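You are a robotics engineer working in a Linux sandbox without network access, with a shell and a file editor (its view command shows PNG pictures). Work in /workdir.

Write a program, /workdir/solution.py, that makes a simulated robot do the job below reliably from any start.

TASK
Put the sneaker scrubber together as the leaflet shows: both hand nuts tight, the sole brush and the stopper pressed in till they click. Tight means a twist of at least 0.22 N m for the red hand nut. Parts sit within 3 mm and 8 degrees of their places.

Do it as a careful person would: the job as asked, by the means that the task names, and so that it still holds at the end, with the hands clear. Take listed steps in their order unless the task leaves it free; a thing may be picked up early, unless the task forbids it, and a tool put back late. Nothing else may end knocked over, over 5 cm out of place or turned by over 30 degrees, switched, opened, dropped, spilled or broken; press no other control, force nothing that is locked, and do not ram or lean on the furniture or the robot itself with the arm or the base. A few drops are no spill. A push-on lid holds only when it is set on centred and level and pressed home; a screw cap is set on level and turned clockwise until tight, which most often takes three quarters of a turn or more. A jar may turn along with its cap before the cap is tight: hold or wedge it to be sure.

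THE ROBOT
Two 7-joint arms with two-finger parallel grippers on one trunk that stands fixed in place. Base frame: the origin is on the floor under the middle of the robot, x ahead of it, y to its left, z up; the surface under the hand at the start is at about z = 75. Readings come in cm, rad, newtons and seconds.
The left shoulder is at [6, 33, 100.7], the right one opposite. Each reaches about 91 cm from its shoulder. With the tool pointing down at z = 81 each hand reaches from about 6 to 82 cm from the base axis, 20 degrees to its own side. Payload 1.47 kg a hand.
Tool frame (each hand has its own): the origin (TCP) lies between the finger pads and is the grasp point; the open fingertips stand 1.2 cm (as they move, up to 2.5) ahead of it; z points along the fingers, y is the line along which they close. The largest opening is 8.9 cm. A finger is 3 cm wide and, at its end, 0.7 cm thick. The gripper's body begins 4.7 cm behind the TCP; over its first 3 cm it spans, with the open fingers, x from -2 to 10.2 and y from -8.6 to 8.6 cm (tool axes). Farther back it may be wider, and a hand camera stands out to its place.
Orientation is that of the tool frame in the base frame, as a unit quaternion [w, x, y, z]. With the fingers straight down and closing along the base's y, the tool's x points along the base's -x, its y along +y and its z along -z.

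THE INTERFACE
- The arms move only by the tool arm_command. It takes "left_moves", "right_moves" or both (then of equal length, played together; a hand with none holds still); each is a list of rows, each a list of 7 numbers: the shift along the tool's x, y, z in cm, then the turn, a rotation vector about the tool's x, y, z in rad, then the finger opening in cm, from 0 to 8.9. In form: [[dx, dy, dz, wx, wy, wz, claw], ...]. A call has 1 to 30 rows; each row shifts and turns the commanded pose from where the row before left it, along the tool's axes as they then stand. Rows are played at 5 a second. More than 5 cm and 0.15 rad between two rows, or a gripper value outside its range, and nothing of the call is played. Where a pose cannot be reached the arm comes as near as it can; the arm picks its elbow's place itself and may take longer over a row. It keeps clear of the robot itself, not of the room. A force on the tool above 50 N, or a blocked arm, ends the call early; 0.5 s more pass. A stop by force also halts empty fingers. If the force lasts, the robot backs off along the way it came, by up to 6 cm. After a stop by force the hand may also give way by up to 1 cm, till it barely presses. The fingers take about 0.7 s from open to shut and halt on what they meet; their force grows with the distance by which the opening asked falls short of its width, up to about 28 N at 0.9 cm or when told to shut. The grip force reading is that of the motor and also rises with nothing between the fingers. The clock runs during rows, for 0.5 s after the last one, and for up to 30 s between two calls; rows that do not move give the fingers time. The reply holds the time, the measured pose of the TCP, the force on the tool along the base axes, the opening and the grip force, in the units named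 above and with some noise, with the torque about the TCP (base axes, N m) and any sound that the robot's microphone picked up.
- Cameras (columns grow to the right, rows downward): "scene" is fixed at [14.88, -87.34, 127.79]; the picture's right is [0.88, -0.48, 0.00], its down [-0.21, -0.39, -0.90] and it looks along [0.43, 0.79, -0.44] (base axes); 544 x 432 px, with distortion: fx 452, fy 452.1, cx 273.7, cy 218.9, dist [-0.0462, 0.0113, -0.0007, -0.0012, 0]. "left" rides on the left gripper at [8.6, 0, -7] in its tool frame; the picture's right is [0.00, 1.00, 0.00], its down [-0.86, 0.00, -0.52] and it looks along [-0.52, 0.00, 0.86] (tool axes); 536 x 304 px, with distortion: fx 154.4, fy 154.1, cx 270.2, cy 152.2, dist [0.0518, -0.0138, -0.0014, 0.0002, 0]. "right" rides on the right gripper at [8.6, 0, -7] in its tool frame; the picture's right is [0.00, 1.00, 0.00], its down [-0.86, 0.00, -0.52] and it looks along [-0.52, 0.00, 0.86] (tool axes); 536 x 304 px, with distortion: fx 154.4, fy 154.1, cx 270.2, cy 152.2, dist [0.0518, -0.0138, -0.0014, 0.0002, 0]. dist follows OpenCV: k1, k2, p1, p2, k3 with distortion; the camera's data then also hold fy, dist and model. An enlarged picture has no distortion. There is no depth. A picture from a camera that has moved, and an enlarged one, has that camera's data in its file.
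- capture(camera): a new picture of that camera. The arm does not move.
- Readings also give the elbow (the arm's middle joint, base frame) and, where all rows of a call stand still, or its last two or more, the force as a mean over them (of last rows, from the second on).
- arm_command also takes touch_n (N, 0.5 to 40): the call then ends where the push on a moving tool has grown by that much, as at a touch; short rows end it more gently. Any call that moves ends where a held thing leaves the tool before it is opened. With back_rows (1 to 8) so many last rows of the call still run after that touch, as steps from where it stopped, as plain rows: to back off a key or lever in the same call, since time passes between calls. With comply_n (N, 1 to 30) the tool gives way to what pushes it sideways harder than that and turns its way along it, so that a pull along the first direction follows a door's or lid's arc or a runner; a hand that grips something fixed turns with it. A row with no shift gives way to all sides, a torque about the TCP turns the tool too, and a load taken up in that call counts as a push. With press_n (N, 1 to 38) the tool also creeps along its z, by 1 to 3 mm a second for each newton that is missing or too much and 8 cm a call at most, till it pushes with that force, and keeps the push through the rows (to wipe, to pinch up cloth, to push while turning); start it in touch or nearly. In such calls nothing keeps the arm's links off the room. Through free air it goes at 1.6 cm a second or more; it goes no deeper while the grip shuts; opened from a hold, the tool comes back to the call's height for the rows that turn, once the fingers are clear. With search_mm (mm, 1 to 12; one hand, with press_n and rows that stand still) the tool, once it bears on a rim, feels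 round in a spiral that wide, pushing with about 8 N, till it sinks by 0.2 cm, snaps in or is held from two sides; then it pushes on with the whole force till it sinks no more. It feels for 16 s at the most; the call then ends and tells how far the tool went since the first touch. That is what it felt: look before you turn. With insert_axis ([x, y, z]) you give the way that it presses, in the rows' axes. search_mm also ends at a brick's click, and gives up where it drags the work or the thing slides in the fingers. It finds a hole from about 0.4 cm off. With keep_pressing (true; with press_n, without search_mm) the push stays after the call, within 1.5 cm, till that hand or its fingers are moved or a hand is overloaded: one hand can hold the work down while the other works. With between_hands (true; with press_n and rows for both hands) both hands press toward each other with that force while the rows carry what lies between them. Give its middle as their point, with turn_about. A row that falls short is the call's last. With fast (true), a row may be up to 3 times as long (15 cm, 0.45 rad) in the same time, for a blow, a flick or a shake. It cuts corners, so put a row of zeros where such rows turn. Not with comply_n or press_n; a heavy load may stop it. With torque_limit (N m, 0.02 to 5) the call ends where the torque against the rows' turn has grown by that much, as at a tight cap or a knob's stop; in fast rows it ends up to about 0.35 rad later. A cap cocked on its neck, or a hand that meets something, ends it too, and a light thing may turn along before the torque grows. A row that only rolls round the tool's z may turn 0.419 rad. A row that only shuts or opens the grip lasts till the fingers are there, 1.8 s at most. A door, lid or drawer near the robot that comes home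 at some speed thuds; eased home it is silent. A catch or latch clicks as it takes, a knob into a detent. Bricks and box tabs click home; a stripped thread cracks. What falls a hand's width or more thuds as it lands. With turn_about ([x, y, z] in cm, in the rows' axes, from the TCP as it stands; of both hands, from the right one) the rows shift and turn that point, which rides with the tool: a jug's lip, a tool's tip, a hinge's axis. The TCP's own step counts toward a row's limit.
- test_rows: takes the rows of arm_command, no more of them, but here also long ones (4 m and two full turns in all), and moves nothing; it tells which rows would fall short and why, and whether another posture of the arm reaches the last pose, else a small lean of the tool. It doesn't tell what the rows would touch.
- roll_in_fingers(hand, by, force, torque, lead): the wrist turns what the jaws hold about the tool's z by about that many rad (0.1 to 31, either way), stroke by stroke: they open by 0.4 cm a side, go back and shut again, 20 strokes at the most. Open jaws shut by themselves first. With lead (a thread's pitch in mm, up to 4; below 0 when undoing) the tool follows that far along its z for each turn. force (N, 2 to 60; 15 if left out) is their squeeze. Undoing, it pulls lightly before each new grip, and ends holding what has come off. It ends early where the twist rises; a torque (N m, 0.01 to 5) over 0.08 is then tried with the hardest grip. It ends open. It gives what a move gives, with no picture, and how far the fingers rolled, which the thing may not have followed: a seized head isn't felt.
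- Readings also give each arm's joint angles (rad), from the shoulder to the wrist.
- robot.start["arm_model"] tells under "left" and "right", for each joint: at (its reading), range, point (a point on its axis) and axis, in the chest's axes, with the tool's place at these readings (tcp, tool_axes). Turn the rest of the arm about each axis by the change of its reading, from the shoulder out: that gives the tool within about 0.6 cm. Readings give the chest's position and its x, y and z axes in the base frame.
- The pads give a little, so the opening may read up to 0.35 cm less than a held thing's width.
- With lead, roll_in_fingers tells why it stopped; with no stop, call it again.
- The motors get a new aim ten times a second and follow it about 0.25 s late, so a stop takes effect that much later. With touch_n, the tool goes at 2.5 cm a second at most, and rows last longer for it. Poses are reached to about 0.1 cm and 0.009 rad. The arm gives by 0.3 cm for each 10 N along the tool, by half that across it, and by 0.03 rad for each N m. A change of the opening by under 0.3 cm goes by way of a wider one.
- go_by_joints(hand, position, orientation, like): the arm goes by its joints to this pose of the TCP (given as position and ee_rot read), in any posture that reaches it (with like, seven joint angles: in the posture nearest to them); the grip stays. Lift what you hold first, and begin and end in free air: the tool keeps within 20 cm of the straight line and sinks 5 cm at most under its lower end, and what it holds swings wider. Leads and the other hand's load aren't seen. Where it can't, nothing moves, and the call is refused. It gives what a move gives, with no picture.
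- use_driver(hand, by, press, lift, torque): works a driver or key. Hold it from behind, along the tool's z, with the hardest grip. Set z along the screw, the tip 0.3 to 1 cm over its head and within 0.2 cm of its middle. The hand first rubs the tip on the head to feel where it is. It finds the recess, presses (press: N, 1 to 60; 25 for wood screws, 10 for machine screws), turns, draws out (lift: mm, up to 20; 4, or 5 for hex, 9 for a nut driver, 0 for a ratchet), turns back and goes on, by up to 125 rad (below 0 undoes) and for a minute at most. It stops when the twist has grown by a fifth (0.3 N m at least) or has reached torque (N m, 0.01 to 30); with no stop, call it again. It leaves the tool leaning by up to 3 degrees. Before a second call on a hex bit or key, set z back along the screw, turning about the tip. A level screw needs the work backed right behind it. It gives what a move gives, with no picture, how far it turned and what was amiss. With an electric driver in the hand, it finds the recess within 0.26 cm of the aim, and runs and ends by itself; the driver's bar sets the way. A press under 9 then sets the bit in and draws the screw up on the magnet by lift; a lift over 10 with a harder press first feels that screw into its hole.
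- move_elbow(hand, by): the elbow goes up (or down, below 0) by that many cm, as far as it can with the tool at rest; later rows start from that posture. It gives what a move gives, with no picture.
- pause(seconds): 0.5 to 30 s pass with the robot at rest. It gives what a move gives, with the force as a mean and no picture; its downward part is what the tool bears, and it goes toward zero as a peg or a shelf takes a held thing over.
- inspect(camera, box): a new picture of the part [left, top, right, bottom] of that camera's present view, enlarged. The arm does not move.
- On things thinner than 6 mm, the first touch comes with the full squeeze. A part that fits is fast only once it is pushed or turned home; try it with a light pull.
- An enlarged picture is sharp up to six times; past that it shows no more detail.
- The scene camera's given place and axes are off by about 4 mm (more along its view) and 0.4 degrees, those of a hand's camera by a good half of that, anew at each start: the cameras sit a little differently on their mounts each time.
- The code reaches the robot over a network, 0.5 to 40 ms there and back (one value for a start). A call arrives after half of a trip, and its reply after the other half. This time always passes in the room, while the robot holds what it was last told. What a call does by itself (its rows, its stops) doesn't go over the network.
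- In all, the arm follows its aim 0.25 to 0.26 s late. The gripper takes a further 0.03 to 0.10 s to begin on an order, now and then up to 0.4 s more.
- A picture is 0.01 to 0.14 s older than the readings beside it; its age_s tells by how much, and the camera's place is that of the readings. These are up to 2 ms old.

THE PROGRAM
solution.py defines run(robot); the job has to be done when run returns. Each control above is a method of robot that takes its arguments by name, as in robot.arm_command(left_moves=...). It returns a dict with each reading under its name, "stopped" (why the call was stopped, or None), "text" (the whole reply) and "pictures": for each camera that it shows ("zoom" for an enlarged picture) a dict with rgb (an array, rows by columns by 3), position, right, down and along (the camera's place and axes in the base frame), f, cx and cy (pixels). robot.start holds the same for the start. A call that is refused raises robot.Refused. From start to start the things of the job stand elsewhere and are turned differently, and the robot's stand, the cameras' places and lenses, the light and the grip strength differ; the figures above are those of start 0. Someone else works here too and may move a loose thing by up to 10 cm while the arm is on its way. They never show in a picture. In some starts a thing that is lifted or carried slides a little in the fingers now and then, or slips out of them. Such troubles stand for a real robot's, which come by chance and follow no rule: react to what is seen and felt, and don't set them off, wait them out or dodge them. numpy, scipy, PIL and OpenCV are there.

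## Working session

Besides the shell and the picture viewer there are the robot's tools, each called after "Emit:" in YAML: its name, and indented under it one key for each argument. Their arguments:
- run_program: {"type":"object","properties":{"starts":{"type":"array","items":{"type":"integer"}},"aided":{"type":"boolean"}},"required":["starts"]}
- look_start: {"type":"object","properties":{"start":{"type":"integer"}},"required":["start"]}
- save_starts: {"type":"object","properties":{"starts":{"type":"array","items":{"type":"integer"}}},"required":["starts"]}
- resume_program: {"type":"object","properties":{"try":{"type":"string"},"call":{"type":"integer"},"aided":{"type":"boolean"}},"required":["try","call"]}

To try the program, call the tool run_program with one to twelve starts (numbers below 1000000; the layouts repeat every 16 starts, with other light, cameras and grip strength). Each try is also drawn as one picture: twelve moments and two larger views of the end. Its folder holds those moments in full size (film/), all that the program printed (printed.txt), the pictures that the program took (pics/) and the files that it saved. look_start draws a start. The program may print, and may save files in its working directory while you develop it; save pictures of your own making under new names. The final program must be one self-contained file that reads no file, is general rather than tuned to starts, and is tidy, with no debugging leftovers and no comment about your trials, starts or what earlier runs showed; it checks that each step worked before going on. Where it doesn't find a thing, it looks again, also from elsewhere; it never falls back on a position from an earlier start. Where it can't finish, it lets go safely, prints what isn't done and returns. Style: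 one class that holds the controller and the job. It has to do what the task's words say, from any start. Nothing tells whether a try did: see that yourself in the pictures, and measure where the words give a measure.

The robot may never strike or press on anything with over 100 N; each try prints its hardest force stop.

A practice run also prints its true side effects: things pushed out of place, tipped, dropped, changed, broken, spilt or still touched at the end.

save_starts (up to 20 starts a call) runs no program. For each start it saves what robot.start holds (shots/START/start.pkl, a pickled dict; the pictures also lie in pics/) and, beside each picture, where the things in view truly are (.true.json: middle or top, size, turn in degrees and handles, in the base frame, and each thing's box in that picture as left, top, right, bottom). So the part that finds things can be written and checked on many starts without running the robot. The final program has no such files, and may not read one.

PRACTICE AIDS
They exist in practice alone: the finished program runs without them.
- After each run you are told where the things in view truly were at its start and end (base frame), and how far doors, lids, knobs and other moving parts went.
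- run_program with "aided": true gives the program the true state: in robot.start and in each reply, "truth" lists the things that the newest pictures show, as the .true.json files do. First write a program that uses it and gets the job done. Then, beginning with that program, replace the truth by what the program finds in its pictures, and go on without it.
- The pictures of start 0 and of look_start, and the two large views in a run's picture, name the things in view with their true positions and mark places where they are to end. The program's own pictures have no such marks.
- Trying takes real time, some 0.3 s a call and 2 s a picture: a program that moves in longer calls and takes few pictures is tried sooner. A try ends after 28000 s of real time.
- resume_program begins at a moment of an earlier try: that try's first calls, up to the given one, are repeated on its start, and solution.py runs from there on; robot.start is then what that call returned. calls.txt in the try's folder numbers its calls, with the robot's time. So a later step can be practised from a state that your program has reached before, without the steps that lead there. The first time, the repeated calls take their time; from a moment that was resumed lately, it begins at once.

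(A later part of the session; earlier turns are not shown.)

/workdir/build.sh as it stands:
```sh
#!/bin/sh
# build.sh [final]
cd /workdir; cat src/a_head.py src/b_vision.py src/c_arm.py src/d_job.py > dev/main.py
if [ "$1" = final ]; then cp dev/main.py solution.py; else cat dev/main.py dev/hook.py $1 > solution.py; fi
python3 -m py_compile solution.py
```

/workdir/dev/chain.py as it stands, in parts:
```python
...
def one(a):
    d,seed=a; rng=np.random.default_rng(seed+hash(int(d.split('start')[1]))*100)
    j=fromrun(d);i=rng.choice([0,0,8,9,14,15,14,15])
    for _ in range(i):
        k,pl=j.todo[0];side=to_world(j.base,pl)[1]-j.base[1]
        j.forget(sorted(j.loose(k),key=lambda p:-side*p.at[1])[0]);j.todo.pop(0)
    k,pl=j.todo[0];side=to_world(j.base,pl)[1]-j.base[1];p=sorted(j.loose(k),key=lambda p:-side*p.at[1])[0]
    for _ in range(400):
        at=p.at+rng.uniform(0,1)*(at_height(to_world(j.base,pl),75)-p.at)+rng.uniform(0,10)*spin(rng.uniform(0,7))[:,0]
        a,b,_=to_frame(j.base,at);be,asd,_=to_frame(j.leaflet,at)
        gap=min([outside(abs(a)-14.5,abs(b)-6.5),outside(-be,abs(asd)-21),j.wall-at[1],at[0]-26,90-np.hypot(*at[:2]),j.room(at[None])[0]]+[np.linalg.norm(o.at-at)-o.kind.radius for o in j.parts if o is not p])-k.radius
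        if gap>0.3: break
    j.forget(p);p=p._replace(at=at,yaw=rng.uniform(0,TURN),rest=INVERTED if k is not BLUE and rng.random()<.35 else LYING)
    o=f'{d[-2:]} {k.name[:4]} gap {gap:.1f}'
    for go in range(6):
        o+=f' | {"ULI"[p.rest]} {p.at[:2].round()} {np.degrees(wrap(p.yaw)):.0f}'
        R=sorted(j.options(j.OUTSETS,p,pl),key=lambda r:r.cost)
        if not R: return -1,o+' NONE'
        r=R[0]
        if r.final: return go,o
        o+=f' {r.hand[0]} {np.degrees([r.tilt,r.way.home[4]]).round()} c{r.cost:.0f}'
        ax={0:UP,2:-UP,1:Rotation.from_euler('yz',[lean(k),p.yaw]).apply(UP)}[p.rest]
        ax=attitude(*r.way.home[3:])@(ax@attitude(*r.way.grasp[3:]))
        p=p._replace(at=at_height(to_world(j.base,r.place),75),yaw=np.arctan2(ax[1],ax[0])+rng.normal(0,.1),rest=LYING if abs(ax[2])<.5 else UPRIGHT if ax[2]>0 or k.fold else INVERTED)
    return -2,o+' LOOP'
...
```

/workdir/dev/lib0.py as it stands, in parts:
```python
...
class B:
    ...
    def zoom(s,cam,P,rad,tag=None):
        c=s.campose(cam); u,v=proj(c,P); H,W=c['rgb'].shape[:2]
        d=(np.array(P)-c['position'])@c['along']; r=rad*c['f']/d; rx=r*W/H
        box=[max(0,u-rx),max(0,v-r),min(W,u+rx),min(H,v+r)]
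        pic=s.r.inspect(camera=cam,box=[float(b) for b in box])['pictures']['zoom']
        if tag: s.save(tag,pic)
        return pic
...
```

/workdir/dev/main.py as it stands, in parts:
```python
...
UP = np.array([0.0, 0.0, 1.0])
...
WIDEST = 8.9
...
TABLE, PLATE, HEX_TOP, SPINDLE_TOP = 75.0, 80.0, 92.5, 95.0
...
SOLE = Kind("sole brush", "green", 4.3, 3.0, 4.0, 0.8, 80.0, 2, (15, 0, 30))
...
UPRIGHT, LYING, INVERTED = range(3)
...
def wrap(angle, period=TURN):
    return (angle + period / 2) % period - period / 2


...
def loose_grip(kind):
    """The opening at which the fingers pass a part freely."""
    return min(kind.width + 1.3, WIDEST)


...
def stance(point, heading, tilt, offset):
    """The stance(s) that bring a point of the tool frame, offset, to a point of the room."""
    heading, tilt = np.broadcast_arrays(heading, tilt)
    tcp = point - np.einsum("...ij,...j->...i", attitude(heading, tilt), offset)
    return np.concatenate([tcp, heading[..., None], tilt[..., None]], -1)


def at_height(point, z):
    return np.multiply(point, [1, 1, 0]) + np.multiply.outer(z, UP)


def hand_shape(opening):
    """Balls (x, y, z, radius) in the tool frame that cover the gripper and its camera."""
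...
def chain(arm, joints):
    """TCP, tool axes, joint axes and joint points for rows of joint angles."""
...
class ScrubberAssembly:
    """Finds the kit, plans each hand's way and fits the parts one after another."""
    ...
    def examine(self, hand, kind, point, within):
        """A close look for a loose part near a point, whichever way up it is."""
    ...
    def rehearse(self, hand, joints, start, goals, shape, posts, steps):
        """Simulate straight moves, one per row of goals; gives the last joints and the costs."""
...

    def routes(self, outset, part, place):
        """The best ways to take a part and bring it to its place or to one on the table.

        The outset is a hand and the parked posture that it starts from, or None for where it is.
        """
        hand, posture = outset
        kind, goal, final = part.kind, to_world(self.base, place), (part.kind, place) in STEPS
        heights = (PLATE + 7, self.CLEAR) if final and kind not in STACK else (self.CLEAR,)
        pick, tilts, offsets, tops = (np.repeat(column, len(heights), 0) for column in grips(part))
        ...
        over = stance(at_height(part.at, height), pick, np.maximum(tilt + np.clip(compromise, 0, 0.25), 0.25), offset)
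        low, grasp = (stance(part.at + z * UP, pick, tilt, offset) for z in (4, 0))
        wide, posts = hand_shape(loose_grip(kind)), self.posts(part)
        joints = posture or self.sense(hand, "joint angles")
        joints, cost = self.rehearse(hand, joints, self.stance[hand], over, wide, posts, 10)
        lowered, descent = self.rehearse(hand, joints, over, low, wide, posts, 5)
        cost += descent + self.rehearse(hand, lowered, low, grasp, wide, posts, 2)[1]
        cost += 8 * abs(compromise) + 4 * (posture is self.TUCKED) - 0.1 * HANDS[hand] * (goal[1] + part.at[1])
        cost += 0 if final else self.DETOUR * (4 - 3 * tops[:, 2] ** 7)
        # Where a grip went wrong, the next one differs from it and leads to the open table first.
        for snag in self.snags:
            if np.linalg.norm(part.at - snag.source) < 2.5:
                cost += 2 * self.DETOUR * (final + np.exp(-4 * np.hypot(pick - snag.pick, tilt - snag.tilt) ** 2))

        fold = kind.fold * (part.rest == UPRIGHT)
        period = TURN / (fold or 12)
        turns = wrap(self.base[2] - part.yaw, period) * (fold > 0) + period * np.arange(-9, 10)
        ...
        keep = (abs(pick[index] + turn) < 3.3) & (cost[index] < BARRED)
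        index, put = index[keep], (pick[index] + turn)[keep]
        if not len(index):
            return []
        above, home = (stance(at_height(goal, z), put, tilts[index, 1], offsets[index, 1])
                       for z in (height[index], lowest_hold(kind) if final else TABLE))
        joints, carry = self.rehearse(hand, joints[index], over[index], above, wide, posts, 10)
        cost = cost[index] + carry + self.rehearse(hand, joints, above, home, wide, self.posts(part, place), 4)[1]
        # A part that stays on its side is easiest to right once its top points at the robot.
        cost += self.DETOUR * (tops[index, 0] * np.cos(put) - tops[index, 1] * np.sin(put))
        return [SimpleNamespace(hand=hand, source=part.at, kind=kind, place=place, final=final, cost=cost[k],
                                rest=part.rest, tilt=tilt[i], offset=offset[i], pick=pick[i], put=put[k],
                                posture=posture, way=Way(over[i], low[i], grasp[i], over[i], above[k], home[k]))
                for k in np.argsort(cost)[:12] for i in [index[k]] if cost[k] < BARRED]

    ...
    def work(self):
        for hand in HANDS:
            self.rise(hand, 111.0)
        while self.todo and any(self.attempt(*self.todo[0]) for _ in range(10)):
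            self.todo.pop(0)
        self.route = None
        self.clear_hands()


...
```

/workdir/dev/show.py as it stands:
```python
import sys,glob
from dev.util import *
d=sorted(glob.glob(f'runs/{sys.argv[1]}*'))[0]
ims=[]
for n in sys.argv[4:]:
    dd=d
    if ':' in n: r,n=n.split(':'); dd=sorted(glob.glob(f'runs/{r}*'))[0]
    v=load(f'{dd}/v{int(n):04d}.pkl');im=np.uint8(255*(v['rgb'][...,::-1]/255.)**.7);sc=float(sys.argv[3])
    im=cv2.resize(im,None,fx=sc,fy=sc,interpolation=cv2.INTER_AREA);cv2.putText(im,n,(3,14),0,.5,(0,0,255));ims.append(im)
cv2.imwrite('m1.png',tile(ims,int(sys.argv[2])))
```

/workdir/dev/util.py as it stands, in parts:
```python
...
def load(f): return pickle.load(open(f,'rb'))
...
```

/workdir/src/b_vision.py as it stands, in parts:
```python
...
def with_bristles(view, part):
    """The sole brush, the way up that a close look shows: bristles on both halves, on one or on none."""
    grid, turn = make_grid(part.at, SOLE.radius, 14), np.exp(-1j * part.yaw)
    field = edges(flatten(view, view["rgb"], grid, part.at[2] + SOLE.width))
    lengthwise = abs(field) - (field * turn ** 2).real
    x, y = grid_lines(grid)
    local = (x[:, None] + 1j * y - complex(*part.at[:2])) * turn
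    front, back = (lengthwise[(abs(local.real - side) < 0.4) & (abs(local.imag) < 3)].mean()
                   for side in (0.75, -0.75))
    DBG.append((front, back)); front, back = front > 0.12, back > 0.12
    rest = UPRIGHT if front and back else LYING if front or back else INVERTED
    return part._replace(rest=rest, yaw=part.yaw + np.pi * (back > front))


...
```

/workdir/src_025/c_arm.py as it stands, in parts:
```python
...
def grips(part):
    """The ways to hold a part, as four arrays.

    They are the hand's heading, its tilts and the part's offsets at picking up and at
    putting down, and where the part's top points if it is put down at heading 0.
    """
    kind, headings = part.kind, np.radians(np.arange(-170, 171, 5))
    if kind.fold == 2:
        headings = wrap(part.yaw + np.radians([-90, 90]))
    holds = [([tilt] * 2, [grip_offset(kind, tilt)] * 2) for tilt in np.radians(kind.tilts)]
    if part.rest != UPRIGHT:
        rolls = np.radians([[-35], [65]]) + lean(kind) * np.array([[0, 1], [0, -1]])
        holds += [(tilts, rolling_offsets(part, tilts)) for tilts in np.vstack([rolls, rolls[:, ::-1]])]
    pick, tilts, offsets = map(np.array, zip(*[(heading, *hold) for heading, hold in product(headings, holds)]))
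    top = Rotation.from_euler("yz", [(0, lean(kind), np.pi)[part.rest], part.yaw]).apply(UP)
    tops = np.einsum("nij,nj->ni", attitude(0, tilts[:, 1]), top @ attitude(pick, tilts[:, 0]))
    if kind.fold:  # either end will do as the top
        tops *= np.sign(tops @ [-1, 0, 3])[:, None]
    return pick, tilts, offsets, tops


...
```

```bash
cd /workdir && cat > dev/sole2.py <<'E'
import glob,json
import dev.main as M
from dev.main import *
M.DBG=[]
np.set_printoptions(precision=2,suppress=True,linewidth=170)
P={32:(51.6,-13.7),34:(42.4,5.8),35:(49.1,-15.9),38:(35.8,-11),39:(30.7,-3.1),40:(32.5,-7.6),41:(45,-2),42:(52.6,.4),43:(44.9,.8),44:(32.6,3.2),46:(51.8,-8.4),47:(31.5,-1.1)}
for s,xy in P.items():
    F=sorted(glob.glob(f'runs/025_start{s}/pics/*zoom.png'));o=[]
    white=np.median(cv2.imread(F[4])[...,::-1],(0,1))+1.
    for f in F[17:45]:
        c=json.load(open(f[:-3]+'json'));v=dict(c,rgb=np.float32(cv2.imread(f)[...,::-1]/white),eye=np.array(c['position']),axes=np.array([c['right'],c['down'],c['along']]).T)
        pt=np.array([*xy,75.]);M.DBG.clear()
        if np.linalg.norm(v['eye'][:2]-xy)>15: continue
        p=ScrubberAssembly.examine(SimpleNamespace(look=lambda *a:v),'left',SOLE,pt,4.5)
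        if p: o.append(f'{"ULI"[p.rest]} z{v["eye"][2]:.0f} {np.array(M.DBG[0])}')
    print(s,'; '.join(o))
E
python3 -m dev.sole2
python3 - <<'E'
from dev.ed import *
sub('src/b_vision.py',("""    front, back = (lengthwise[(abs(local.real - side) < 0.4) & (abs(local.imag) < 3)].mean()
                   for side in (0.75, -0.75))
    DBG.append((front, back)); front, back = front > 0.12, back > 0.12
""","""    front, back = (lengthwise[(abs(local.real - side) < 0.4) & (abs(local.imag) < 3)].mean() > 0.11
                   for side in (0.75, -0.75))
"""))
sub(J,("for _ in range(10)):","for _ in range(14)):"))
s=open('dev/chain.py').read()
s=s.replace("i=rng.choice([0,0,8,9,14,15,14,15])","i=1 if os.environ.get('SOLE') else rng.choice([0,0,8,9,14,15,14,15])").replace("if gap>0.3: break","if gap>(0.3 if k is not SOLE else -0.3): break").replace("ax[2]>0 or k.fold else","ax[2]>0 or k.fold==6 else").replace("yaw=np.arctan2(ax[1],ax[0])+rng.normal(0,.1)","yaw=(np.arctan2(ax[1],ax[0]) if abs(ax[2])<.5 else p.yaw+r.put-r.pick)+rng.normal(0,.1 if k is not SOLE else .01)").replace("range(6)","range(7)")
open('dev/chain.py','w').write(s)
E
./build.sh; nproc; time SOLE=1 python3 -m dev.chain 6 $(cat dev/RUNS)
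```

```text
32 U z111 [0.22 0.28]; U z93 [0.33 0.34]
34 U z110 [0.5  0.45]; U z91 [0.46 0.37]
35 U z117 [0.37 0.39]; U z110 [0.21 0.24]; U z92 [0.21 0.26]
38 U z110 [0.46 0.42]; U z92 [0.42 0.42]
39 U z100 [0.45 0.41]; U z91 [0.44 0.37]
40 U z110 [0.47 0.4 ]; U z91 [0.4  0.35]
41 U z110 [0.38 0.29]; U z91 [0.38 0.31]; I z117 [0.02 0.01]; I z111 [0.02 0.02]; I z92 [0.06 0.08]; I z117 [0.02 0.02]; I z110 [0.02 0.02]; U z92 [0.18 0.16]; I z117 [0.02 0.02]; I z111 [0.02 0.02]; I z92 [0.05 0.05]; I z117 [0.02 0.02]; I z110 [0.02 0.02]; U z92 [0.18 0.16]; I z117 [0.02 0.02]; I z111 [0.02 0.02]; I z92 [0.04 0.05]
42 U z99 [0.37 0.33]; U z91 [0.38 0.31]
43 U z110 [0.24 0.26]
44 U z99 [0.35 0.36]; U z91 [0.34 0.38]
46 U z117 [0.4 0.4]
47 U z117 [0.39 0.31]; U z117 [0.33 0.38]; U z117 [0.36 0.31]; U z110 [0.37 0.4 ]; U z92 [0.39 0.45]
2
(array([-2,  1,  2,  3]), array([17, 32, 41,  6]))
36 sole gap 4.1 | L [40. -2.] 25 r [0. 0.] c59 | L [ 58. -34.] 174 r [8. 8.] c54 | L [ 58. -34.] 174 r [8. 8.] c54 | L [ 58. -34.] 173 r [0. 0.] c54 | L [ 58. -34.] 173 r [0. 0.] c54 | L [ 58. -34.] 174 r [8. 8.] c54 | L [ 58. -34.] 174 r [8. 8.] c54 LOOP
36 sole gap 2.6 | I [42.  2.] 170 r [ 65. -25.] c62 | L [ 58. -34.] 170 r [0. 0.] c55 | L [ 58. -34.] 170 r [0. 0.] c55 | L [ 58. -34.] 170 r [0. 0.] c55 | L [ 58. -34.] 171 r [0. 0.] c55 | L [ 58. -34.] 170 r [0. 0.] c55 | L [ 58. -34.] 171 r [0. 0.] c55 LOOP
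37 sole gap 1.6 | L [47.  3.] -21 l [0. 0.] c62 | L [53. 28.] -171 l [8. 8.] c56 | L [53. 28.] -171 l [8. 8.] c56 | L [53. 28.] -171 l [8. 8.] c56 | L [53. 28.] -171 l [8. 8.] c56 | L [53. 28.] -170 l [8. 8.] c56 | L [53. 28.] -171 l [8. 8.] c56 LOOP
22 sole gap 3.0 | I [37. -9.] -177 r [ 65. -25.] c67 | L [ 30. -46.] -176 r [30. 30.] c53 | L [ 30. -46.] -175 r [38. 38.] c53 | L [ 30. -46.] -175 r [38. 38.] c53 | L [ 30. -46.] -175 r [38. 38.] c53 | L [ 30. -46.] -175 r [38. 38.] c53 | L [ 30. -46.] -174 r
25 sole gap 0.2 | I [50. -3.] -171 l [-35.  55.] c123 | L [42. -2.] -21 l [0. 0.] c60 | L [60. 28.] -172 l [15. 15.] c56 | L [60. 28.] -172 l [15. 15.] c56 | L [60. 28.] -171 l [15. 15.] c56 | L [60. 28.] -172 l [15. 15.] c56 | L [60. 28.] -171 l [15. 15.] c56
30 sole gap 0.4 | L [49. -3.] 136 r [0. 0.] c59 | L [ 63. -35.] 166 r [8. 8.] c55 | L [ 63. -35.] 166 r [8. 8.] c55 | L [ 63. -35.] 166 r [8. 8.] c55 | L [ 63. -35.] 166 r [8. 8.] c55 | L [ 63. -35.] 166 r [8. 8.] c55 | L [ 63. -35.] 166 r [8. 8.] c55 LOOP
25 sole gap 1.6 | L [48. -2.] -50 l [0. 0.] c61 | L [60. 28.] -171 l [15. 15.] c56 | L [60. 28.] -170 l [15. 15.] c56 | L [60. 28.] -170 l [15. 15.] c56 | L [60. 28.] -171 l [15. 15.] c56 | L [60. 28.] -170 l [15. 15.] c56 | L [60. 28.] -170 l [15. 15.] c56 LO
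29 sole gap 1.9 | I [ 52. -11.] -33 r [ 65. -25.] c61 | L [ 56. -36.] -153 r [0. 0.] c55 | L [ 56. -36.] 178 r [15. 15.] c54 | L [ 56. -36.] 177 r [15. 15.] c54 | L [ 56. -36.] 177 r [15. 15.] c54 | L [ 56. -36.] 177 r [15. 15.] c54 | L [ 56. -36.] 177 r [15. 
22 sole gap 2.5 | L [38. -6.] 73 r [15. 15.] c59 | L [ 30. -46.] -167 r [30. 30.] c53 | L [ 30. -46.] -167 r [30. 30.] c53 | L [ 30. -46.] -167 r [30. 30.] c53 | L [ 30. -46.] -167 r [30. 30.] c53 | L [ 30. -46.] -167 r [30. 30.] c53 | L [ 30. -46.] -166 r [30
29 sole gap 4.5 | I [48. -5.] 127 r [ 65. -25.] c63 | L [ 56. -36.] -173 r [15. 15.] c54 | L [ 56. -36.] -173 r [15. 15.] c54 | L [ 56. -36.] -173 r [15. 15.] c54 | L [ 56. -36.] -173 r [15. 15.] c54 | L [ 56. -36.] -172 r [15. 15.] c54 | L [ 56. -36.] -172 r 
36 sole gap -0.3 | L [44.  1.] -132 r [45. 45.] c63 | L [ 58. -34.] -161 r [8. 8.] c55 | L [ 58. -34.] 168 r [0. 0.] c55 | L [ 58. -34.] 168 r [0. 0.] c55 | L [ 58. -34.] 168 r [0. 0.] c55 | L [ 58. -34.] 168 r [0. 0.] c55 | L [ 58. -34.] 167 r [0. 0.] c55 LOO
28 sole gap 1.6 | I [32.  4.] 1 r [ 65. -25.] c61 | L [ 33. -29.] -179 r [45. 45.] c56 | L [ 33. -29.] -178 r [45. 45.] c56 | L [ 33. -29.] -179 r [45. 45.] c56 | L [ 33. -29.] -179 r [45. 45.] c56 | L [ 33. -29.] -179 r [45. 45.] c56 | L [ 33. -29.] -179 r [4
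29 sole gap 0.4 | L [ 46. -22.] -2 r [0. 0.] c59 | L [ 56. -36.] 178 r [15. 15.] c54 | L [ 56. -36.] 178 r [15. 15.] c54 | L [ 56. -36.] 179 r [15. 15.] c54 | L [ 56. -36.] 179 r [15. 15.] c54 | L [ 56. -36.] 179 r [15. 15.] c54 | L [ 56. -36.] 178 r [15. 15.]
31 sole gap 1.1 | I [34.  0.] 71 r [-35.  55.] c74 | L [ 30. -11.] -170 r [22. 22.] c60 | L [ 30. -11.] -169 r [22. 22.] c60 | L [ 30. -11.] -169 r [22. 22.] c60 | L [ 30. -11.] -169 r [22. 22.] c60 | L [ 30. -11.] -169 r [22. 22.] c60 | L [ 30. -11.] -167 r [
36 sole gap -0.2 | L [42.  6.] -80 r [15. 15.] c62 | L [ 58. -34.] -170 r [22. 22.] c54 | L [ 58. -34.] -170 r [22. 22.] c54 | L [ 58. -34.] -170 r [22. 22.] c54 | L [ 58. -34.] -170 r [22. 22.] c54 | L [ 58. -34.] -171 r [22. 22.] c54 | L [ 58. -34.] -171 r [
22 sole gap 2.2 | I [ 37. -11.] 126 r [ 65. -25.] c58 | L [ 30. -46.] -175 r [38. 38.] c53 | L [ 30. -46.] -174 r [38. 38.] c53 | L [ 30. -46.] -173 r [38. 38.] c53 | L [ 30. -46.] -174 r [38. 38.] c53 | L [ 30. -46.] -174 r [38. 38.] c53 | L [ 30. -46.] -173 
28 sole gap 1.0 | L [35.  5.] -52 r [38. 38.] c61 | L [ 33. -29.] -172 r [45. 45.] c56 | L [ 33. -29.] -172 r [45. 45.] c56 | L [ 33. -29.] -172 r [45. 45.] c56 | L [ 33. -29.] -172 r [45. 45.] c56 | L [ 33. -29.] -172 r [45. 45.] c56 | L [ 33. -29.] -172 r [4
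real	2m24.038s
user	4m44.015s
sys	0m0.727s
```

```bash
cd /workdir && python3 -m dev.chain 4 $(cat dev/RUNS) | head -1; python3 - <<'E'
from dev.ed import *
sub(J,("""        # A part that stays on its side is easiest to right once its top points at the robot.
        cost += self.DETOUR * (tops[index, 0] * np.cos(put) - tops[index, 1] * np.sin(put))
""","""        if part.rest != UPRIGHT:
            x, y, z = tops[index].T
            cost += (abs(z) < 0.5) * self.regrip(hand, joints, above, part, goal, put + np.arctan2(y, x))
"""),
("self.DETOUR * (4 - 3 * tops[:, 2] ** 7)","self.DETOUR * np.interp(tops[:, 2], (-1, -0.5, 0.8, 1), (7, 3, 3, 1))"),
("""    def routes(self, outset, part, place):""",'''    def regrip(self, hand, joints, start, part, point, yaws):
        """Costs of gripping a part for the roll that rights it, if it is left on its side at a point."""
        shape, posts, costs = hand_shape(WIDEST if part.kind.fold == 2 else loose_grip(part.kind)), self.posts(part), []
        for turn, tilt in np.radians([[0, -35], [180, 55]]):
            over, grasp = (stance(at_height(point, z + 3), wrap(yaws + turn), tilt, 0 * UP) for z in (self.CLEAR, TABLE))
            turned, cost = self.rehearse(hand, joints, start, over, shape, posts, 10)
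            costs.append(cost + self.rehearse(hand, turned, over, grasp, shape, posts, 4)[1])
        return np.minimum(np.min(costs, 0), 3 * self.DETOUR)

    def routes(self, outset, part, place):'''))
E
./build.sh; time SOLE=1 python3 -m dev.chain 6 $(cat dev/RUNS)
```

```text
(array([-2, -1,  1,  2,  4]), array([ 1,  4, 39, 19,  1]))
(array([1, 2, 3, 4]), array([32, 59,  3,  2]))
25 sole gap 0.2 | I [50. -3.] -171 l [30. 30.] c143 | I [60. 28.] -111 l [-25.  65.] c125 | L [42. -2.] 8 l [0. 0.] c61 | L [60. 28.] 128 l [-25.  65.] c26 | U [42. -2.] 9
25 sole gap 1.0 | I [49. -2.] -99 l [30. 30.] c140 | I [60. 28.] -39 l [-25.  65.] c120 | L [42. -2.] 21 l [0. 0.] c61 | L [60. 28.] -67 l [-25.  65.] c21 | U [42. -2.] 23
real	3m47.867s
user	7m29.959s
sys	0m0.710s
```

```bash
cd /workdir && python3 - <<'E'
from dev.ed import *
sub(J,("self.DETOUR * np.interp(tops[:, 2], (-1, -0.5, 0.8, 1), (7, 3, 3, 1))","self.DETOUR * (4 - 3 * tops[:, 2] ** 7)"),
("""            cost += (abs(z) < 0.5) * self.regrip(hand, joints, above, part, goal, put + np.arctan2(y, x))
""","""            next_grip = self.regrip(hand, joints, above, part, goal, put + np.arctan2(y, x))
            cost += (abs(z) < 0.5) * np.minimum(next_grip - self.DETOUR, 2 * self.DETOUR)
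"""),
("""        shape, posts, costs = hand_shape(WIDEST if part.kind.fold == 2 else loose_grip(part.kind)), self.posts(part), []
""","""        shape, posts = hand_shape(WIDEST if part.kind.fold == 2 else loose_grip(part.kind)), self.posts(part)
        tcps, costs = at_height(point, [self.CLEAR + 3, TABLE + 3]), []
"""),
("(stance(at_height(point, z + 3), wrap(yaws + turn), tilt, 0 * UP) for z in (self.CLEAR, TABLE))","(stance(tcp, wrap(yaws + turn), tilt, np.zeros(3)) for tcp in tcps)"),
("        return np.minimum(np.min(costs, 0), 3 * self.DETOUR)\n","        return np.min(costs, 0)\n"))
E
./build.sh; python3 -m dev.chain 4 $(cat dev/RUNS); SOLE=1 python3 -m dev.chain 4 $(cat dev/RUNS)
```

```text
(array([-2, -1,  1,  2]), array([ 1,  4, 39, 20]))
30 hand gap 2.5 | L [ 78. -15.] 11 NONE
37 stop gap 1.8 | L [46. -5.] -116 r [15. 15.] c69 | L [ 44. -34.] -24 r [0. 0.] c55 | L [ 44. -34.] -24 r [0. 0.] c55 | L [ 44. -34.] -19 r [0. 0.] c55 | L [ 44. -34.] -51 r [0. 0.] c56 | L [ 44. -34.] -58 r [0. 0.] c55 | L [ 44. -34.] -24 r [0. 0.] c55 LOOP
29 blue gap 0.6 | L [ 72. -16.] 74 NONE
27 hand gap 0.6 | I [ 80. -16.] -141 NONE
31 hand gap 0.9 | L [63.  3.] -138 NONE
(array([1, 2, 3, 4]), array([21, 39,  3,  1]))
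25 sole gap 0.2 | I [50. -3.] -171 l [30. 30.] c143 | I [60. 28.] -111 l [-25.  65.] c125 | L [42. -2.] 8 l [0. 0.] c61 | L [60. 28.] 128 l [-25.  65.] c26 | U [42. -2.] 9
```

```bash
cd /workdir && grep -h "DROP " runs/019*/log.txt runs/020*/log.txt | cut -c1-220 | sort -k4,5 | awk '{$1="";$2="";print}' | cut -c1-190; cat runs/019*/printed.txt runs/020*/printed.txt | head -40
```

```text
  DROP black brush row 13 from [57.04 16.19 75. ] at [67.23 3.52 97.55] [([47.4, 19.3, 76.9], 168, 108.0), ([54.7, -41.0, 76.6], 0, 163.0)]
  DROP black brush row 9 from [ 45.94 -34.41 75. ] at [ 47.45 -29.17 97.51] [([52.7, 33.7, 76.6], 0, -28.0), ([46.4, -33.3, 76.6], 0, -118.0)]
  DROP black brush row 6 from [ 54.61 -40.97 75. ] at [ 54.6 -40.93 94.74] [([47.4, 19.3, 76.9], 168, 108.0), ([46.9, -48.7, 76.6], 0, 165.0)]
  DROP black brush row 6 from [52.69 33.63 75. ] at [52.73 33.61 94.75] [([52.6, 33.6, 76.6], 0, -34.0), ([46.4, -33.3, 76.6], 0, -118.0)]
  DROP black brush row 7 from [ 55.02 -29.28 75. ] at [ 55.08 -29.14 97.5 ] [([59.4, 22.5, 76.6], 0, -111.0), ([54.9, -29.1, 76.6], 0, 14.0)]
  DROP black brush row 11 from [ 51.54 -38.57 75. ] at [ 57.84 -28.41 97.51] [([59.4, 23.1, 76.6], 0, -54.0), ([47.7, -35.5, 76.6], 180, 3.0)]
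  DROP black brush row 12 from [ 33.25 -43.63 75. ] at [ 41.01 -31.25 97.57] [([48.1, 15.7, 76.6], 0, -92.0), ([45.7, -38.9, 77.6], 16, 104.0)]
  DROP black brush row 12 from [59.39 23.19 75. ] at [65.6 10.51 97.44] [([60.8, 32.7, 76.6], 180, -25.0), ([47.7, -35.5, 76.6], 180, 3.0)]
  DROP black brush row 12 from [63.78 21.52 75. ] at [68.85 8.65 97.45] [([68.6, 10.9, 79.4], 63, -91.0), ([76.3, -48.7, 76.6], 0, -90.0)]
  DROP blue spacer row 9 from [40.54 0.63 75. ] at [46.52 1.28 97.54] [([59.6, -10.7, 75.9], 180, -101.0), ([70.8, -44.4, 75.9], 0, -46.0)]
  DROP blue spacer row 12 from [67.86 -0.46 75. ] at [60.57 6.3 97.48] [([69.6, -4.3, 75.9], 0, -102.0), ([60.1, -44.7, 75.9], 0, 20.0)]
  DROP blue spacer row 6 from [ 78.73 -39.72 75. ] at [ 78.75 -39.6 94.65] [([55.3, 8.4, 75.9], 0, -16.0), ([78.6, -38.6, 75.9], 0, -125.0)]
  DROP blue spacer row 13 from [ 73.08 -29.18 75. ] at [ 66.14 -16.51 97.12] [([37.2, 19.6, 75.9], 0, -134.0), ([67.4, -19.0, 80.9], 0, -31.0)]
  DROP blue spacer row 11 from [ 61.8 -41.92 75. ] at [ 56.03 -31.39 97.49] [([61.6, -7.3, 75.9], 0, -19.0), ([43.3, -35.0, 75.9], 0, 48.0)]
  DROP blue spacer row 7 from [ 70.7 -44.4 75. ] at [ 70.77 -44.48 97.49] [([59.6, -10.7, 75.9], 180, -101.0), ([70.5, -45.2, 76.4], 90, -16.0)]
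  DROP blue spacer row 7 from [ 74.81 -25.51 75. ] at [ 74.69 -25.6 97.45] [([44.9, -5.6, 75.9], 0, -98.0), ([90.3, -33.5, 75.9], 0, -148.0)]
  DROP blue spacer row 6 from [69.53 -4.29 75. ] at [69.55 -4.23 94.58] [([71.4, -1.3, 76.4], 90, -87.0), ([60.1, -44.7, 75.9], 0, 20.0)]
  DROP blue spacer row 11 from [55.21 8.35 75. ] at [66.75 8.25 97.49] [([61.8, 10.7, 81.4], 90, 30.0), ([78.6, -38.6, 75.9], 0, -125.0)]
  DROP blue spacer row 11 from [37.12 19.57 75. ] at [47.08 13.73 97.4 ] [([48.1, 15.0, 75.9], 0, -134.0), ([67.4, -19.0, 80.9], 0, -31.0)]
  DROP blue spacer row 7 from [61.69 -7.38 75. ] at [61.62 -7.43 97.42] [([60.3, -7.3, 76.4], 90, -88.0), ([43.3, -35.0, 75.9], 0, 48.0)]
  DROP blue spacer row 9 from [44.95 -5.59 75. ] at [50.04 -3.67 97.4 ] [([43.9, -3.8, 75.9], 0, -105.0), ([90.3, -33.5, 75.9], 0, -148.0)]
  DROP blue spacer row 11 from [ 78.53 -38.72 75. ] at [ 74.55 -27.32 97.34] [([61.8, 10.7, 81.4], 90, 30.0), ([74.7, -28.9, 75.9], 0, -123.0)]
  DROP blue spacer row 10 from [48.15 14.95 75. ] at [52.55 6.94 97.55] [([43.8, 16.7, 75.9], 0, -130.0), ([67.4, -19.0, 80.9], 0, -31.0)]
  DROP blue spacer row 9 from [ 43.36 -34.93 75. ] at [ 44.94 -29.58 97.61] [([60.3, -7.3, 76.4], 90, -88.0), ([47.0, -27.2, 75.9], 180, -44.0)]
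  DROP blue spacer row 8 from [43.82 -3.77 75. ] at [46.32 -4.89 97.52] [([44.7, -3.0, 75.9], 0, -111.0), ([90.3, -33.5, 75.9], 0, -148.0)]
  DROP hand nut row 8 from [36.74 6.74 75. ] at [39.56 6.5 97.45] [([36.7, 6.9, 76.2], 0, -1.0), ([50.9, -28.9, 76.2], 0, 28.0)]
  DROP hand nut row 7 from [ 70.24 -34.61 75. ] at [ 70.23 -34.61 97.52] [([42.7, 12.0, 76.2], 0, -157.0), ([57.3, -46.5, 76.2], 180, 153.0)]
  DROP hand nut row 10 from [ 50.85 -28.94 75. ] at [ 57.29 -23.61 97.48] [([36.7, 6.9, 76.2], 0, -1.0), ([53.9, -34.7, 76.2], 180, -63.0)]
  DROP hand nut row 6 from [ 81.55 -22.05 75. ] at [ 81.5 -22.08 94.7 ] [([46.7, 7.2, 76.2], 0, 43.0), ([105.3, -30.2, 76.7], 90, 75.0)]
  DROP hand nut row 7 from [42.68 11.88 75. ] at [42.74 11.78 97.53] [([34.9, 33.2, 76.7], 90, 125.0), ([57.3, -46.5, 76.2], 180, 153.0)]
  DROP hand nut row 13 from [ 54.92 -19.28 75. ] at [ 66.13 -16.51 97.53] [([41.5, 30.7, 76.2], 0, -6.0), ([62.4, -17.7, 81.2], 0, -106.0)]
  DROP hand nut row 11 from [ 72.75 -33.71 75. ] at [ 70.53 -21.85 97.7 ] [([49.3, 11.8, 76.2], 0, 39.0), ([79.0, -23.5, 76.7], 90, 91.0)]
  DROP hand nut row 13 from [ 62.35 -25.65 75. ] at [ 48.88 -18.34 97.46] [([56.7, 13.0, 76.2], 0, -45.0), ([62.8, -13.7, 76.2], 180, -5.0)]
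  DROP hand nut row 6 from [36.68 6.78 75. ] at [36.64 6.8 94.62] [([12.7, 18.2, 5.8], 180, 137.0), ([53.9, -34.7, 76.2], 180, -63.0)]
  DROP hand nut row 12 from [46.66 7.15 75. ] at [60.04 5.02 97.5 ] [([56.1, 6.8, 76.2], 0, 38.0), ([105.3, -30.2, 76.7], 90, 75.0)]
  DROP hand nut row 13 from [49.33 11.79 75. ] at [66.62 8.05 97.55] [([63.7, 7.0, 81.2], 0, 51.0), ([79.0, -23.5, 76.7], 90, 91.0)]
  DROP hand nut row 9 from [41.58 30.7 75. ] at [45.41 26.09 97.83] [([-149.9, 44.1, 1.2], 180, -95.0), ([62.4, -17.7, 81.2], 0, -106.0)]
  DROP hand nut row 13 from [56.68 13. 75. ] at [48.13 0.08 97.53] [([50.1, 3.3, 81.2], 0, -68.0), ([62.8, -13.7, 76.2], 180, -5.0)]
  DROP hand nut row 11 from [56.15 6.77 75. ] at [61.86 -2.79 97.49] [([48.4, 26.6, 76.6], 90, -162.0), ([105.3, -30.2, 76.7], 90, 75.0)]
  DROP orange ring row 8 from [80.51 20.93 75. ] at [78.82 18.84 97.46] [([50.4, -20.3, 75.5], 0, 175.0), ([78.9, 17.9, 75.5], 180, 163.0)]
  DROP orange ring row 11 from [ 31.66 -13.27 75. ] at [ 42.71 -10.55 97.5 ] [([41.8, -10.2, 75.5], 0, 7.0), ([60.3, 22.4, 75.5], 0, -173.0)]
  DROP orange ring row 6 from [ 50.38 -20.34 75. ] at [ 50.46 -20.34 94.73] [([48.6, -20.4, 75.5], 0, 175.0), ([78.9, 17.9, 75.5], 180, 163.0)]
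  DROP orange ring row 9 from [54.68 7.6 75. ] at [56.8 2.42 97.49] [([55.5, 4.6, 75.5], 0, -112.0), ([59.3, 38.8, 75.5], 0, -178.0)]
  DROP orange ring row 11 from [60.24 22.45 75. ] at [57.55 14.35 97.45] [([41.8, -10.2, 75.5], 0, 7.0), ([61.0, 31.9, 75.5], 0, 143.0)]
  DROP orange ring row 11 from [72.48 21.24 75. ] at [63.65 13.31 97.35] [([31.4, -13.0, 75.5], 0, 37.0), ([64.6, 15.3, 77.4], 90, 101.0)]
  DROP orange ring row 6 from [ 54.54 -16.4 75. ] at [ 54.44 -16.35 95.02] [([52.1, -16.0, 75.5], 0, 55.0), ([84.0, 19.9, 75.5], 0, 64.0)]
  DROP orange ring row 10 from [59.25 38.77 75. ] at [61.06 30.42 97.75] [([55.5, 4.6, 75.5], 0, -112.0), ([58.4, 35.4, 75.5], 0, 176.0)]
  DROP orange ring row 10 from [ 42.62 -16.05 75. ] at [ 51.34 -15.71 97.47] [([41.7, -30.6, 75.5], 0, 177.0), ([76.4, 18.5, 75.5], 0, -110.0)]
  DROP orange ring row 8 from [84. 19.9 75. ] at [81.49 18.21 97.4 ] [([52.1, -16.0, 75.5], 0, 55.0), ([81.7, 18.7, 75.5], 0, 73.0)]
  DROP orange ring row 13 from [76.38 18.48 75. ] at [70.74 3.41 97.63] [([41.7, -30.6, 75.5], 0, 177.0), ([83.8, 16.0, 77.3], 124, -69.0)]
  DROP sole brush row 8 from [ 51.68 -13.64 75. ] at [ 53.69 -12.72 97.53] [([51.6, -13.8, 76.5], 0, -16.0)]
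  DROP sole brush row 7 from [42.44 5.83 75. ] at [42.24 5.86 97.59] [([41.8, 5.9, 76.5], 0, 69.0)]
  DROP sole brush row 9 from [46.03 1.27 75. ] at [51.92 0.79 97.68] [([49.0, 1.2, 76.5], 0, -70.0)]
  DROP sole brush row 13 from [38.78 3.45 75. ] at [48.73 2.07 86.93] [([18.0, -5.0, 6.1], 180, 10.0)]
  DROP sole brush row 8 from [30.66 -3.06 75. ] at [31.26 -3.86 87.02] [([34.4, -1.3, 76.5], 0, 37.0)]
  DROP sole brush row 6 from [ 51.63 -13.75 75. ] at [ 51.65 -13.83 94.65] [([48.2, -11.6, 76.5], 0, -19.0)]
  DROP sole brush row 7 from [49.09 1.33 75. ] at [49.13 1.27 97.54] [([50.7, -3.8, 77.0], 90, 114.0)]
  DROP sole brush row 9 from [41.83 5.91 75. ] at [46.89 3.45 97.63] [([44.6, 5.4, 76.5], 0, 57.0)]
  DROP sole brush row 10 from [34.37 -1.28 75. ] at [34.59 -3.08 87.03] [([36.6, -2.5, 76.5], 0, 71.0)]
  DROP steel ring row 12 from [63.33 27.15 75. ] at [65.76 12.45 97.48] [([48.0, -13.3, 75.4], 0, -55.0), ([72.3, 12.1, 75.4], 0, 113.0)]
  DROP steel ring row 10 from [ 39.5 -20.55 75. ] at [ 45.51 -15.14 97.44] [([44.3, -17.3, 75.4], 0, 16.0), ([36.2, 16.9, 75.4], 0, 97.0)]
  DROP steel ring row 8 from [ 47.98 -13.31 75. ] at [ 50.88 -13.56 97.56] [([47.8, -13.4, 75.4], 0, -52.0), ([72.3, 12.1, 75.4], 0, 113.0)]
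  DROP steel ring row 6 from [36.24 16.87 75. ] at [36.15 16.84 94.58] [([44.3, -17.3, 75.4], 0, 16.0), ([36.3, 16.9, 75.4], 0, 100.0)]
  DROP steel ring row 9 from [50.09 -5.93 75. ] at [54.53 -8.86 97.3 ] [([51.2, -4.5, 75.4], 0, -18.0), ([72.0, 32.5, 75.4], 0, 120.0)]
  DROP steel ring row 8 from [53.02 24.95 75. ] at [52.49 22.26 97.55] [([56.6, -53.0, 75.4], 0, -94.0), ([51.5, 26.7, 75.4], 0, -122.0)]
  DROP steel ring row 6 from [71.99 32.54 75. ] at [72.18 32.36 94.64] [([51.2, -4.5, 75.4], 0, -18.0), ([71.7, 32.0, 75.4], 0, 115.0)]
  DROP steel ring row 11 from [ 47.34 -25.01 75. ] at [ 58.18 -20.01 97.4 ] [([60.0, -20.4, 75.4], 180, 54.0), ([72.3, 28.8, 75.4], 0, -160.0)]
  DROP steel ring row 13 from [84.93 33.69 75. ] at [75.17 19.73 97.4 ] [([55.1, -5.9, 75.4], 0, 44.0), ([77.7, 24.5, 75.4], 0, 41.0)]
  DROP steel ring row 8 from [72.32 28.86 75. ] at [72.06 26.02 97.45] [([60.0, -20.4, 75.4], 180, 54.0), ([72.2, 29.2, 75.4], 0, -159.0)]
  DROP stopper row 6 from [ 47.03 -33.28 75. ] at [ 50.03 -28.71 86.98] []
  DROP stopper row 10 from [39.24 -6.45 75. ] at [55.85 -6.13 86.99] []
  DROP stopper row 12 from [ 53.85 -11.76 75. ] at [61.75 -7.13 87.08] []
  DROP stopper row 12 from [ 56.64 -24.68 75. ] at [62.8 -1.4 87.21] []
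  DROP stopper row 11 from [ 34.69 -33.57 75. ] at [ 43.14 -14.56 86.92] []
  DROP stopper row 12 from [32.44 17.79 75. ] at [41.47 -3.8 87.09] []
  DROP white brush row 6 from [ 60.13 -29.15 75. ] at [ 60.03 -29.15 94.65] [([41.5, 20.1, 76.6], 0, -87.0), ([66.7, -39.5, 76.6], 180, 171.0)]
  DROP white brush row 6 from [ 49.96 -23.23 75. ] at [ 49.84 -23.21 94.68] [([32.8, 27.9, 76.6], 0, 16.0), ([49.9, -23.5, 76.6], 0, -108.0)]
  DROP white brush row 9 from [ 42.43 -38.02 75. ] at [ 46.7 -34.25 97.57] [([45.9, 22.3, 76.6], 0, -80.0), ([49.8, -36.3, 76.6], 180, -139.0)]
  DROP white brush row 6 from [34.32 9.67 75. ] at [34.39 9.57 94.74] [([34.6, 10.0, 76.6], 0, -87.0), ([51.7, -35.2, 76.6], 0, 164.0)]
  DROP white brush row 13 from [ 68.1 -24.89 75. ] at [ 68.71 -10.16 97.58] [([44.6, 21.6, 76.6], 0, -149.0), ([72.1, -35.2, 76.6], 0, 88.0)]
  DROP white brush row 10 from [45.85 22.28 75. ] at [52.05 16.23 97.51] [([48.6, 18.0, 76.6], 0, -86.0), ([49.8, -36.3, 76.6], 180, -139.0)]
  DROP white brush row 8 from [ 64.57 -32.61 75. ] at [ 65.17 -30.17 97.48] [([47.4, 21.5, 76.6], 0, -160.0), ([85.4, -51.5, 76.6], 0, -37.0)]
  DROP white brush row 10 from [44.53 21.58 75. ] at [51.89 17.02 97.51] [([49.0, 18.9, 76.6], 0, -139.0), ([72.1, -35.2, 76.6], 0, 88.0)]
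  DROP white brush row 13 from [47.34 21.52 75. ] at [61.42 10.79 97.41] [([58.4, 12.8, 76.6], 0, 179.0), ([85.4, -51.5, 76.6], 0, -37.0)]
  DROP yellow brush row 12 from [53.52 31.07 75. ] at [59.93 18.52 97.44] [([41.8, -42.2, 76.6], 0, 25.0), ([58.5, 21.2, 76.6], 0, -174.0)]
  DROP yellow brush row 13 from [ 62.45 -23.74 75. ] at [53.66 -8.08 97.56] [([59.8, -22.2, 76.6], 0, 21.0), ([79.3, 25.8, 76.6], 0, -76.0)]
  DROP yellow brush row 7 from [ 41.8 -42.17 75. ] at [ 41.85 -42.27 97.43] [([45.8, -44.8, 76.9], 168, 43.0), ([58.5, 21.2, 76.6], 0, -174.0)]
  DROP yellow brush row 8 from [ 34.21 -24.84 75. ] at [ 36.69 -23.77 97.6 ] [([34.3, -25.0, 76.6], 0, -53.0), ([40.0, 27.4, 76.6], 0, -96.0)]
  DROP yellow brush row 11 from [ 38.98 -16.15 75. ] at [ 50.73 -16.21 97.34] [([36.1, -30.7, 76.6], 0, 93.0), ([45.7, 41.1, 76.6], 0, 79.0)]
  DROP yellow brush row 7 from [79.16 25.77 75. ] at [79.26 25.81 97.49] [([59.8, -22.2, 76.6], 0, 21.0), ([79.2, 25.7, 76.6], 0, -79.0)]
  DROP yellow brush row 11 from [ 48.38 -26.2 75. ] at [ 57.67 -19.17 97.53] [([55.5, -20.7, 77.2], 10, -78.0), ([58.8, 40.8, 76.6], 0, 35.0)]
  DROP yellow brush row 9 from [40.04 27.35 75. ] at [41.75 21.81 97.69] [([34.3, -25.0, 76.6], 0, -53.0), ([23.2, 32.7, 1.6], 180, -102.0)]
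  DROP yellow brush row 9 from [ 46.48 -41.5 75. ] at [ 50.22 -37.12 97.5 ] [([48.1, -51.9, 76.6], 0, 176.0), ([47.7, 35.5, 76.6], 0, -61.0)]
  DROP yellow brush row 9 from [45.7 41.09 75. ] at [48.52 35.83 97.52] [([36.1, -30.7, 76.6], 0, 93.0), ([51.4, 34.1, 76.6], 180, 20.0)]
  DROP yellow brush row 13 from [58.78 40.84 75. ] at [62.76 24.43 97.43] [([55.5, -20.7, 77.2], 10, -78.0), ([64.0, 22.7, 76.6], 0, 73.0)]
  DROP yellow brush row 8 from [47.7 35.43 75. ] at [49.49 33.17 97.49] [([48.1, -51.9, 76.6], 0, 176.0), ([47.6, 35.4, 76.6], 0, -63.0)]
orange splash ring [83.8, 16.0, 77.3] 124
steel clamp ring [60.0, -20.4, 75.4] 180
red hand nut [48.4, 26.6, 76.6] 90
red hand nut [105.3, -30.2, 76.7] 90
black brush [60.2, 34.9, 76.6] 180
black brush [47.7, -35.5, 76.6] 180
blue spacer [53.9, 17.4, 76.4] 90
red hand nut [79.0, -23.5, 76.7] 90
green sole brush [50.8, -3.7, 77.0] 90
orange splash ring [78.9, 17.9, 75.5] 180
black brush [47.4, 19.3, 76.9] 168
yellow brush [45.8, -44.8, 76.9] 168
blue spacer [59.6, -10.7, 75.9] 180
blue spacer [70.5, -45.2, 76.4] 90
white brush [66.7, -39.5, 76.6] 180
red hand nut [12.7, 18.2, 5.8] 180
red hand nut [53.9, -34.7, 76.2] 180
yellow brush [51.0, 34.0, 76.6] 180
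white brush [49.8, -36.3, 76.6] 180
red hand nut [-149.9, 44.1, 1.2] 180
blue spacer [71.4, -1.3, 76.4] 90
white brush [1.0, 43.9, 1.6] 180
red hand nut [34.9, 33.2, 76.7] 90
red hand nut [57.3, -46.6, 76.2] 180
green sole brush [18.0, -5.0, 6.1] 180
orange splash ring [64.6, 15.3, 77.4] 90
black brush [45.3, -39.2, 77.5] 15
yellow brush [23.2, 32.7, 1.6] 180
blue spacer [60.3, -7.3, 76.4] 90
blue spacer [47.0, -27.2, 75.9] 180
red hand nut [62.8, -13.7, 76.2] 180
  picked stopper rest 0 [ 47.06 -33.29] tilt 45 final
stopper: DROPPED
  picked stopper rest 1 [ 51.63 -36.48] tilt 65 detour
  picked stopper rest 0 [45.87  1.08] tilt 45 final
stopper: DROPPED
stopper: none is in sight
  picked blue spacer rest 0 [ 74.82 -25.43] tilt 45 final
blue spacer: DROPPED
  picked blue spacer rest 0 [ 71.61 -34.2 ] tilt 35 final
```

```bash
cd /workdir && grep "CLOSE" runs/019*/log.txt runs/020*/log.txt | grep brush | cut -c1-200; L=$(grep "CLOSE" runs/019*/log.txt runs/020*/log.txt | grep brush | grep -v sole | sed 's/runs\/\([^/]*\)\/.*#\([0-9]*\) .*/\1:\2/'); echo $L; sed -i "s/sorted(glob.glob(f'runs\/{r}\*'))\[0\]/sorted(glob.glob(f'runs\/{r}*'))[0]/" dev/show.py; python3 -m dev.show 019 3 1.1 $L $(grep -h "spot .* brush" runs/024_start33/log.txt | grep -v sole | sed 's/.*#\([0-9]*\) .*/024_start33:\1/' | sed -n '1p;9p;17p')
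```

```text
runs/019_start1/log.txt:  491.1 #313 CLOSE {'name': 'black brush', 'centre': [60.2, 34.9, 76.6], 'size': [8.4, 8.4, 3.2], 'yaw': -9.0, 'tilt': 180, 'foot_top_z': [75.0, 78.2]}
runs/019_start1/log.txt:  494.8 #317 CLOSE {'name': 'black brush', 'centre': [47.7, -35.5, 76.6], 'size': [8.4, 8.4, 3.2], 'yaw': 3.0, 'tilt': 180, 'foot_top_z': [75.0, 78.2]}
runs/019_start1/log.txt:  506.6 #327 CLOSE {'name': 'green sole brush', 'centre': [50.8, -3.7, 77.0], 'size': [4.0, 8.0, 3.0], 'yaw': 111.0, 'tilt': 90, 'foot_top_z': [75.0, 79.0]}
runs/019_start10/log.txt:  442.5 #292 CLOSE {'name': 'black brush', 'centre': [47.4, 19.3, 76.9], 'size': [8.4, 8.4, 3.2], 'yaw': 108.0, 'tilt': 168, 'foot_top_z': [74.2, 79.6]}
runs/019_start10/log.txt:  446.6 #296 CLOSE {'name': 'yellow brush', 'centre': [45.8, -44.8, 76.9], 'size': [7.8, 7.8, 3.2], 'yaw': 43.0, 'tilt': 168, 'foot_top_z': [74.3, 79.5]}
runs/019_start10/log.txt:  454.4 #302 CLOSE {'name': 'white brush', 'centre': [66.7, -39.5, 76.6], 'size': [7.2, 7.2, 3.2], 'yaw': 171.0, 'tilt': 180, 'foot_top_z': [75.0, 78.2]}
runs/019_start2/log.txt:  479.5 #312 CLOSE {'name': 'yellow brush', 'centre': [51.0, 34.0, 76.6], 'size': [7.8, 7.8, 3.2], 'yaw': 20.0, 'tilt': 180, 'foot_top_z': [75.0, 78.2]}
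runs/019_start2/log.txt:  483.2 #316 CLOSE {'name': 'white brush', 'centre': [49.8, -36.3, 76.6], 'size': [7.2, 7.2, 3.2], 'yaw': -139.0, 'tilt': 180, 'foot_top_z': [75.0, 78.2]}
runs/019_start7/log.txt:  468.1 #304 CLOSE {'name': 'black brush', 'centre': [45.3, -39.2, 77.5], 'size': [8.4, 8.4, 3.2], 'yaw': 104.0, 'tilt': 15, 'foot_top_z': [74.6, 80.5]}
019_start1:313 019_start1:317 019_start10:292 019_start10:296 019_start10:302 019_start2:312 019_start2:316 019_start7:304
```

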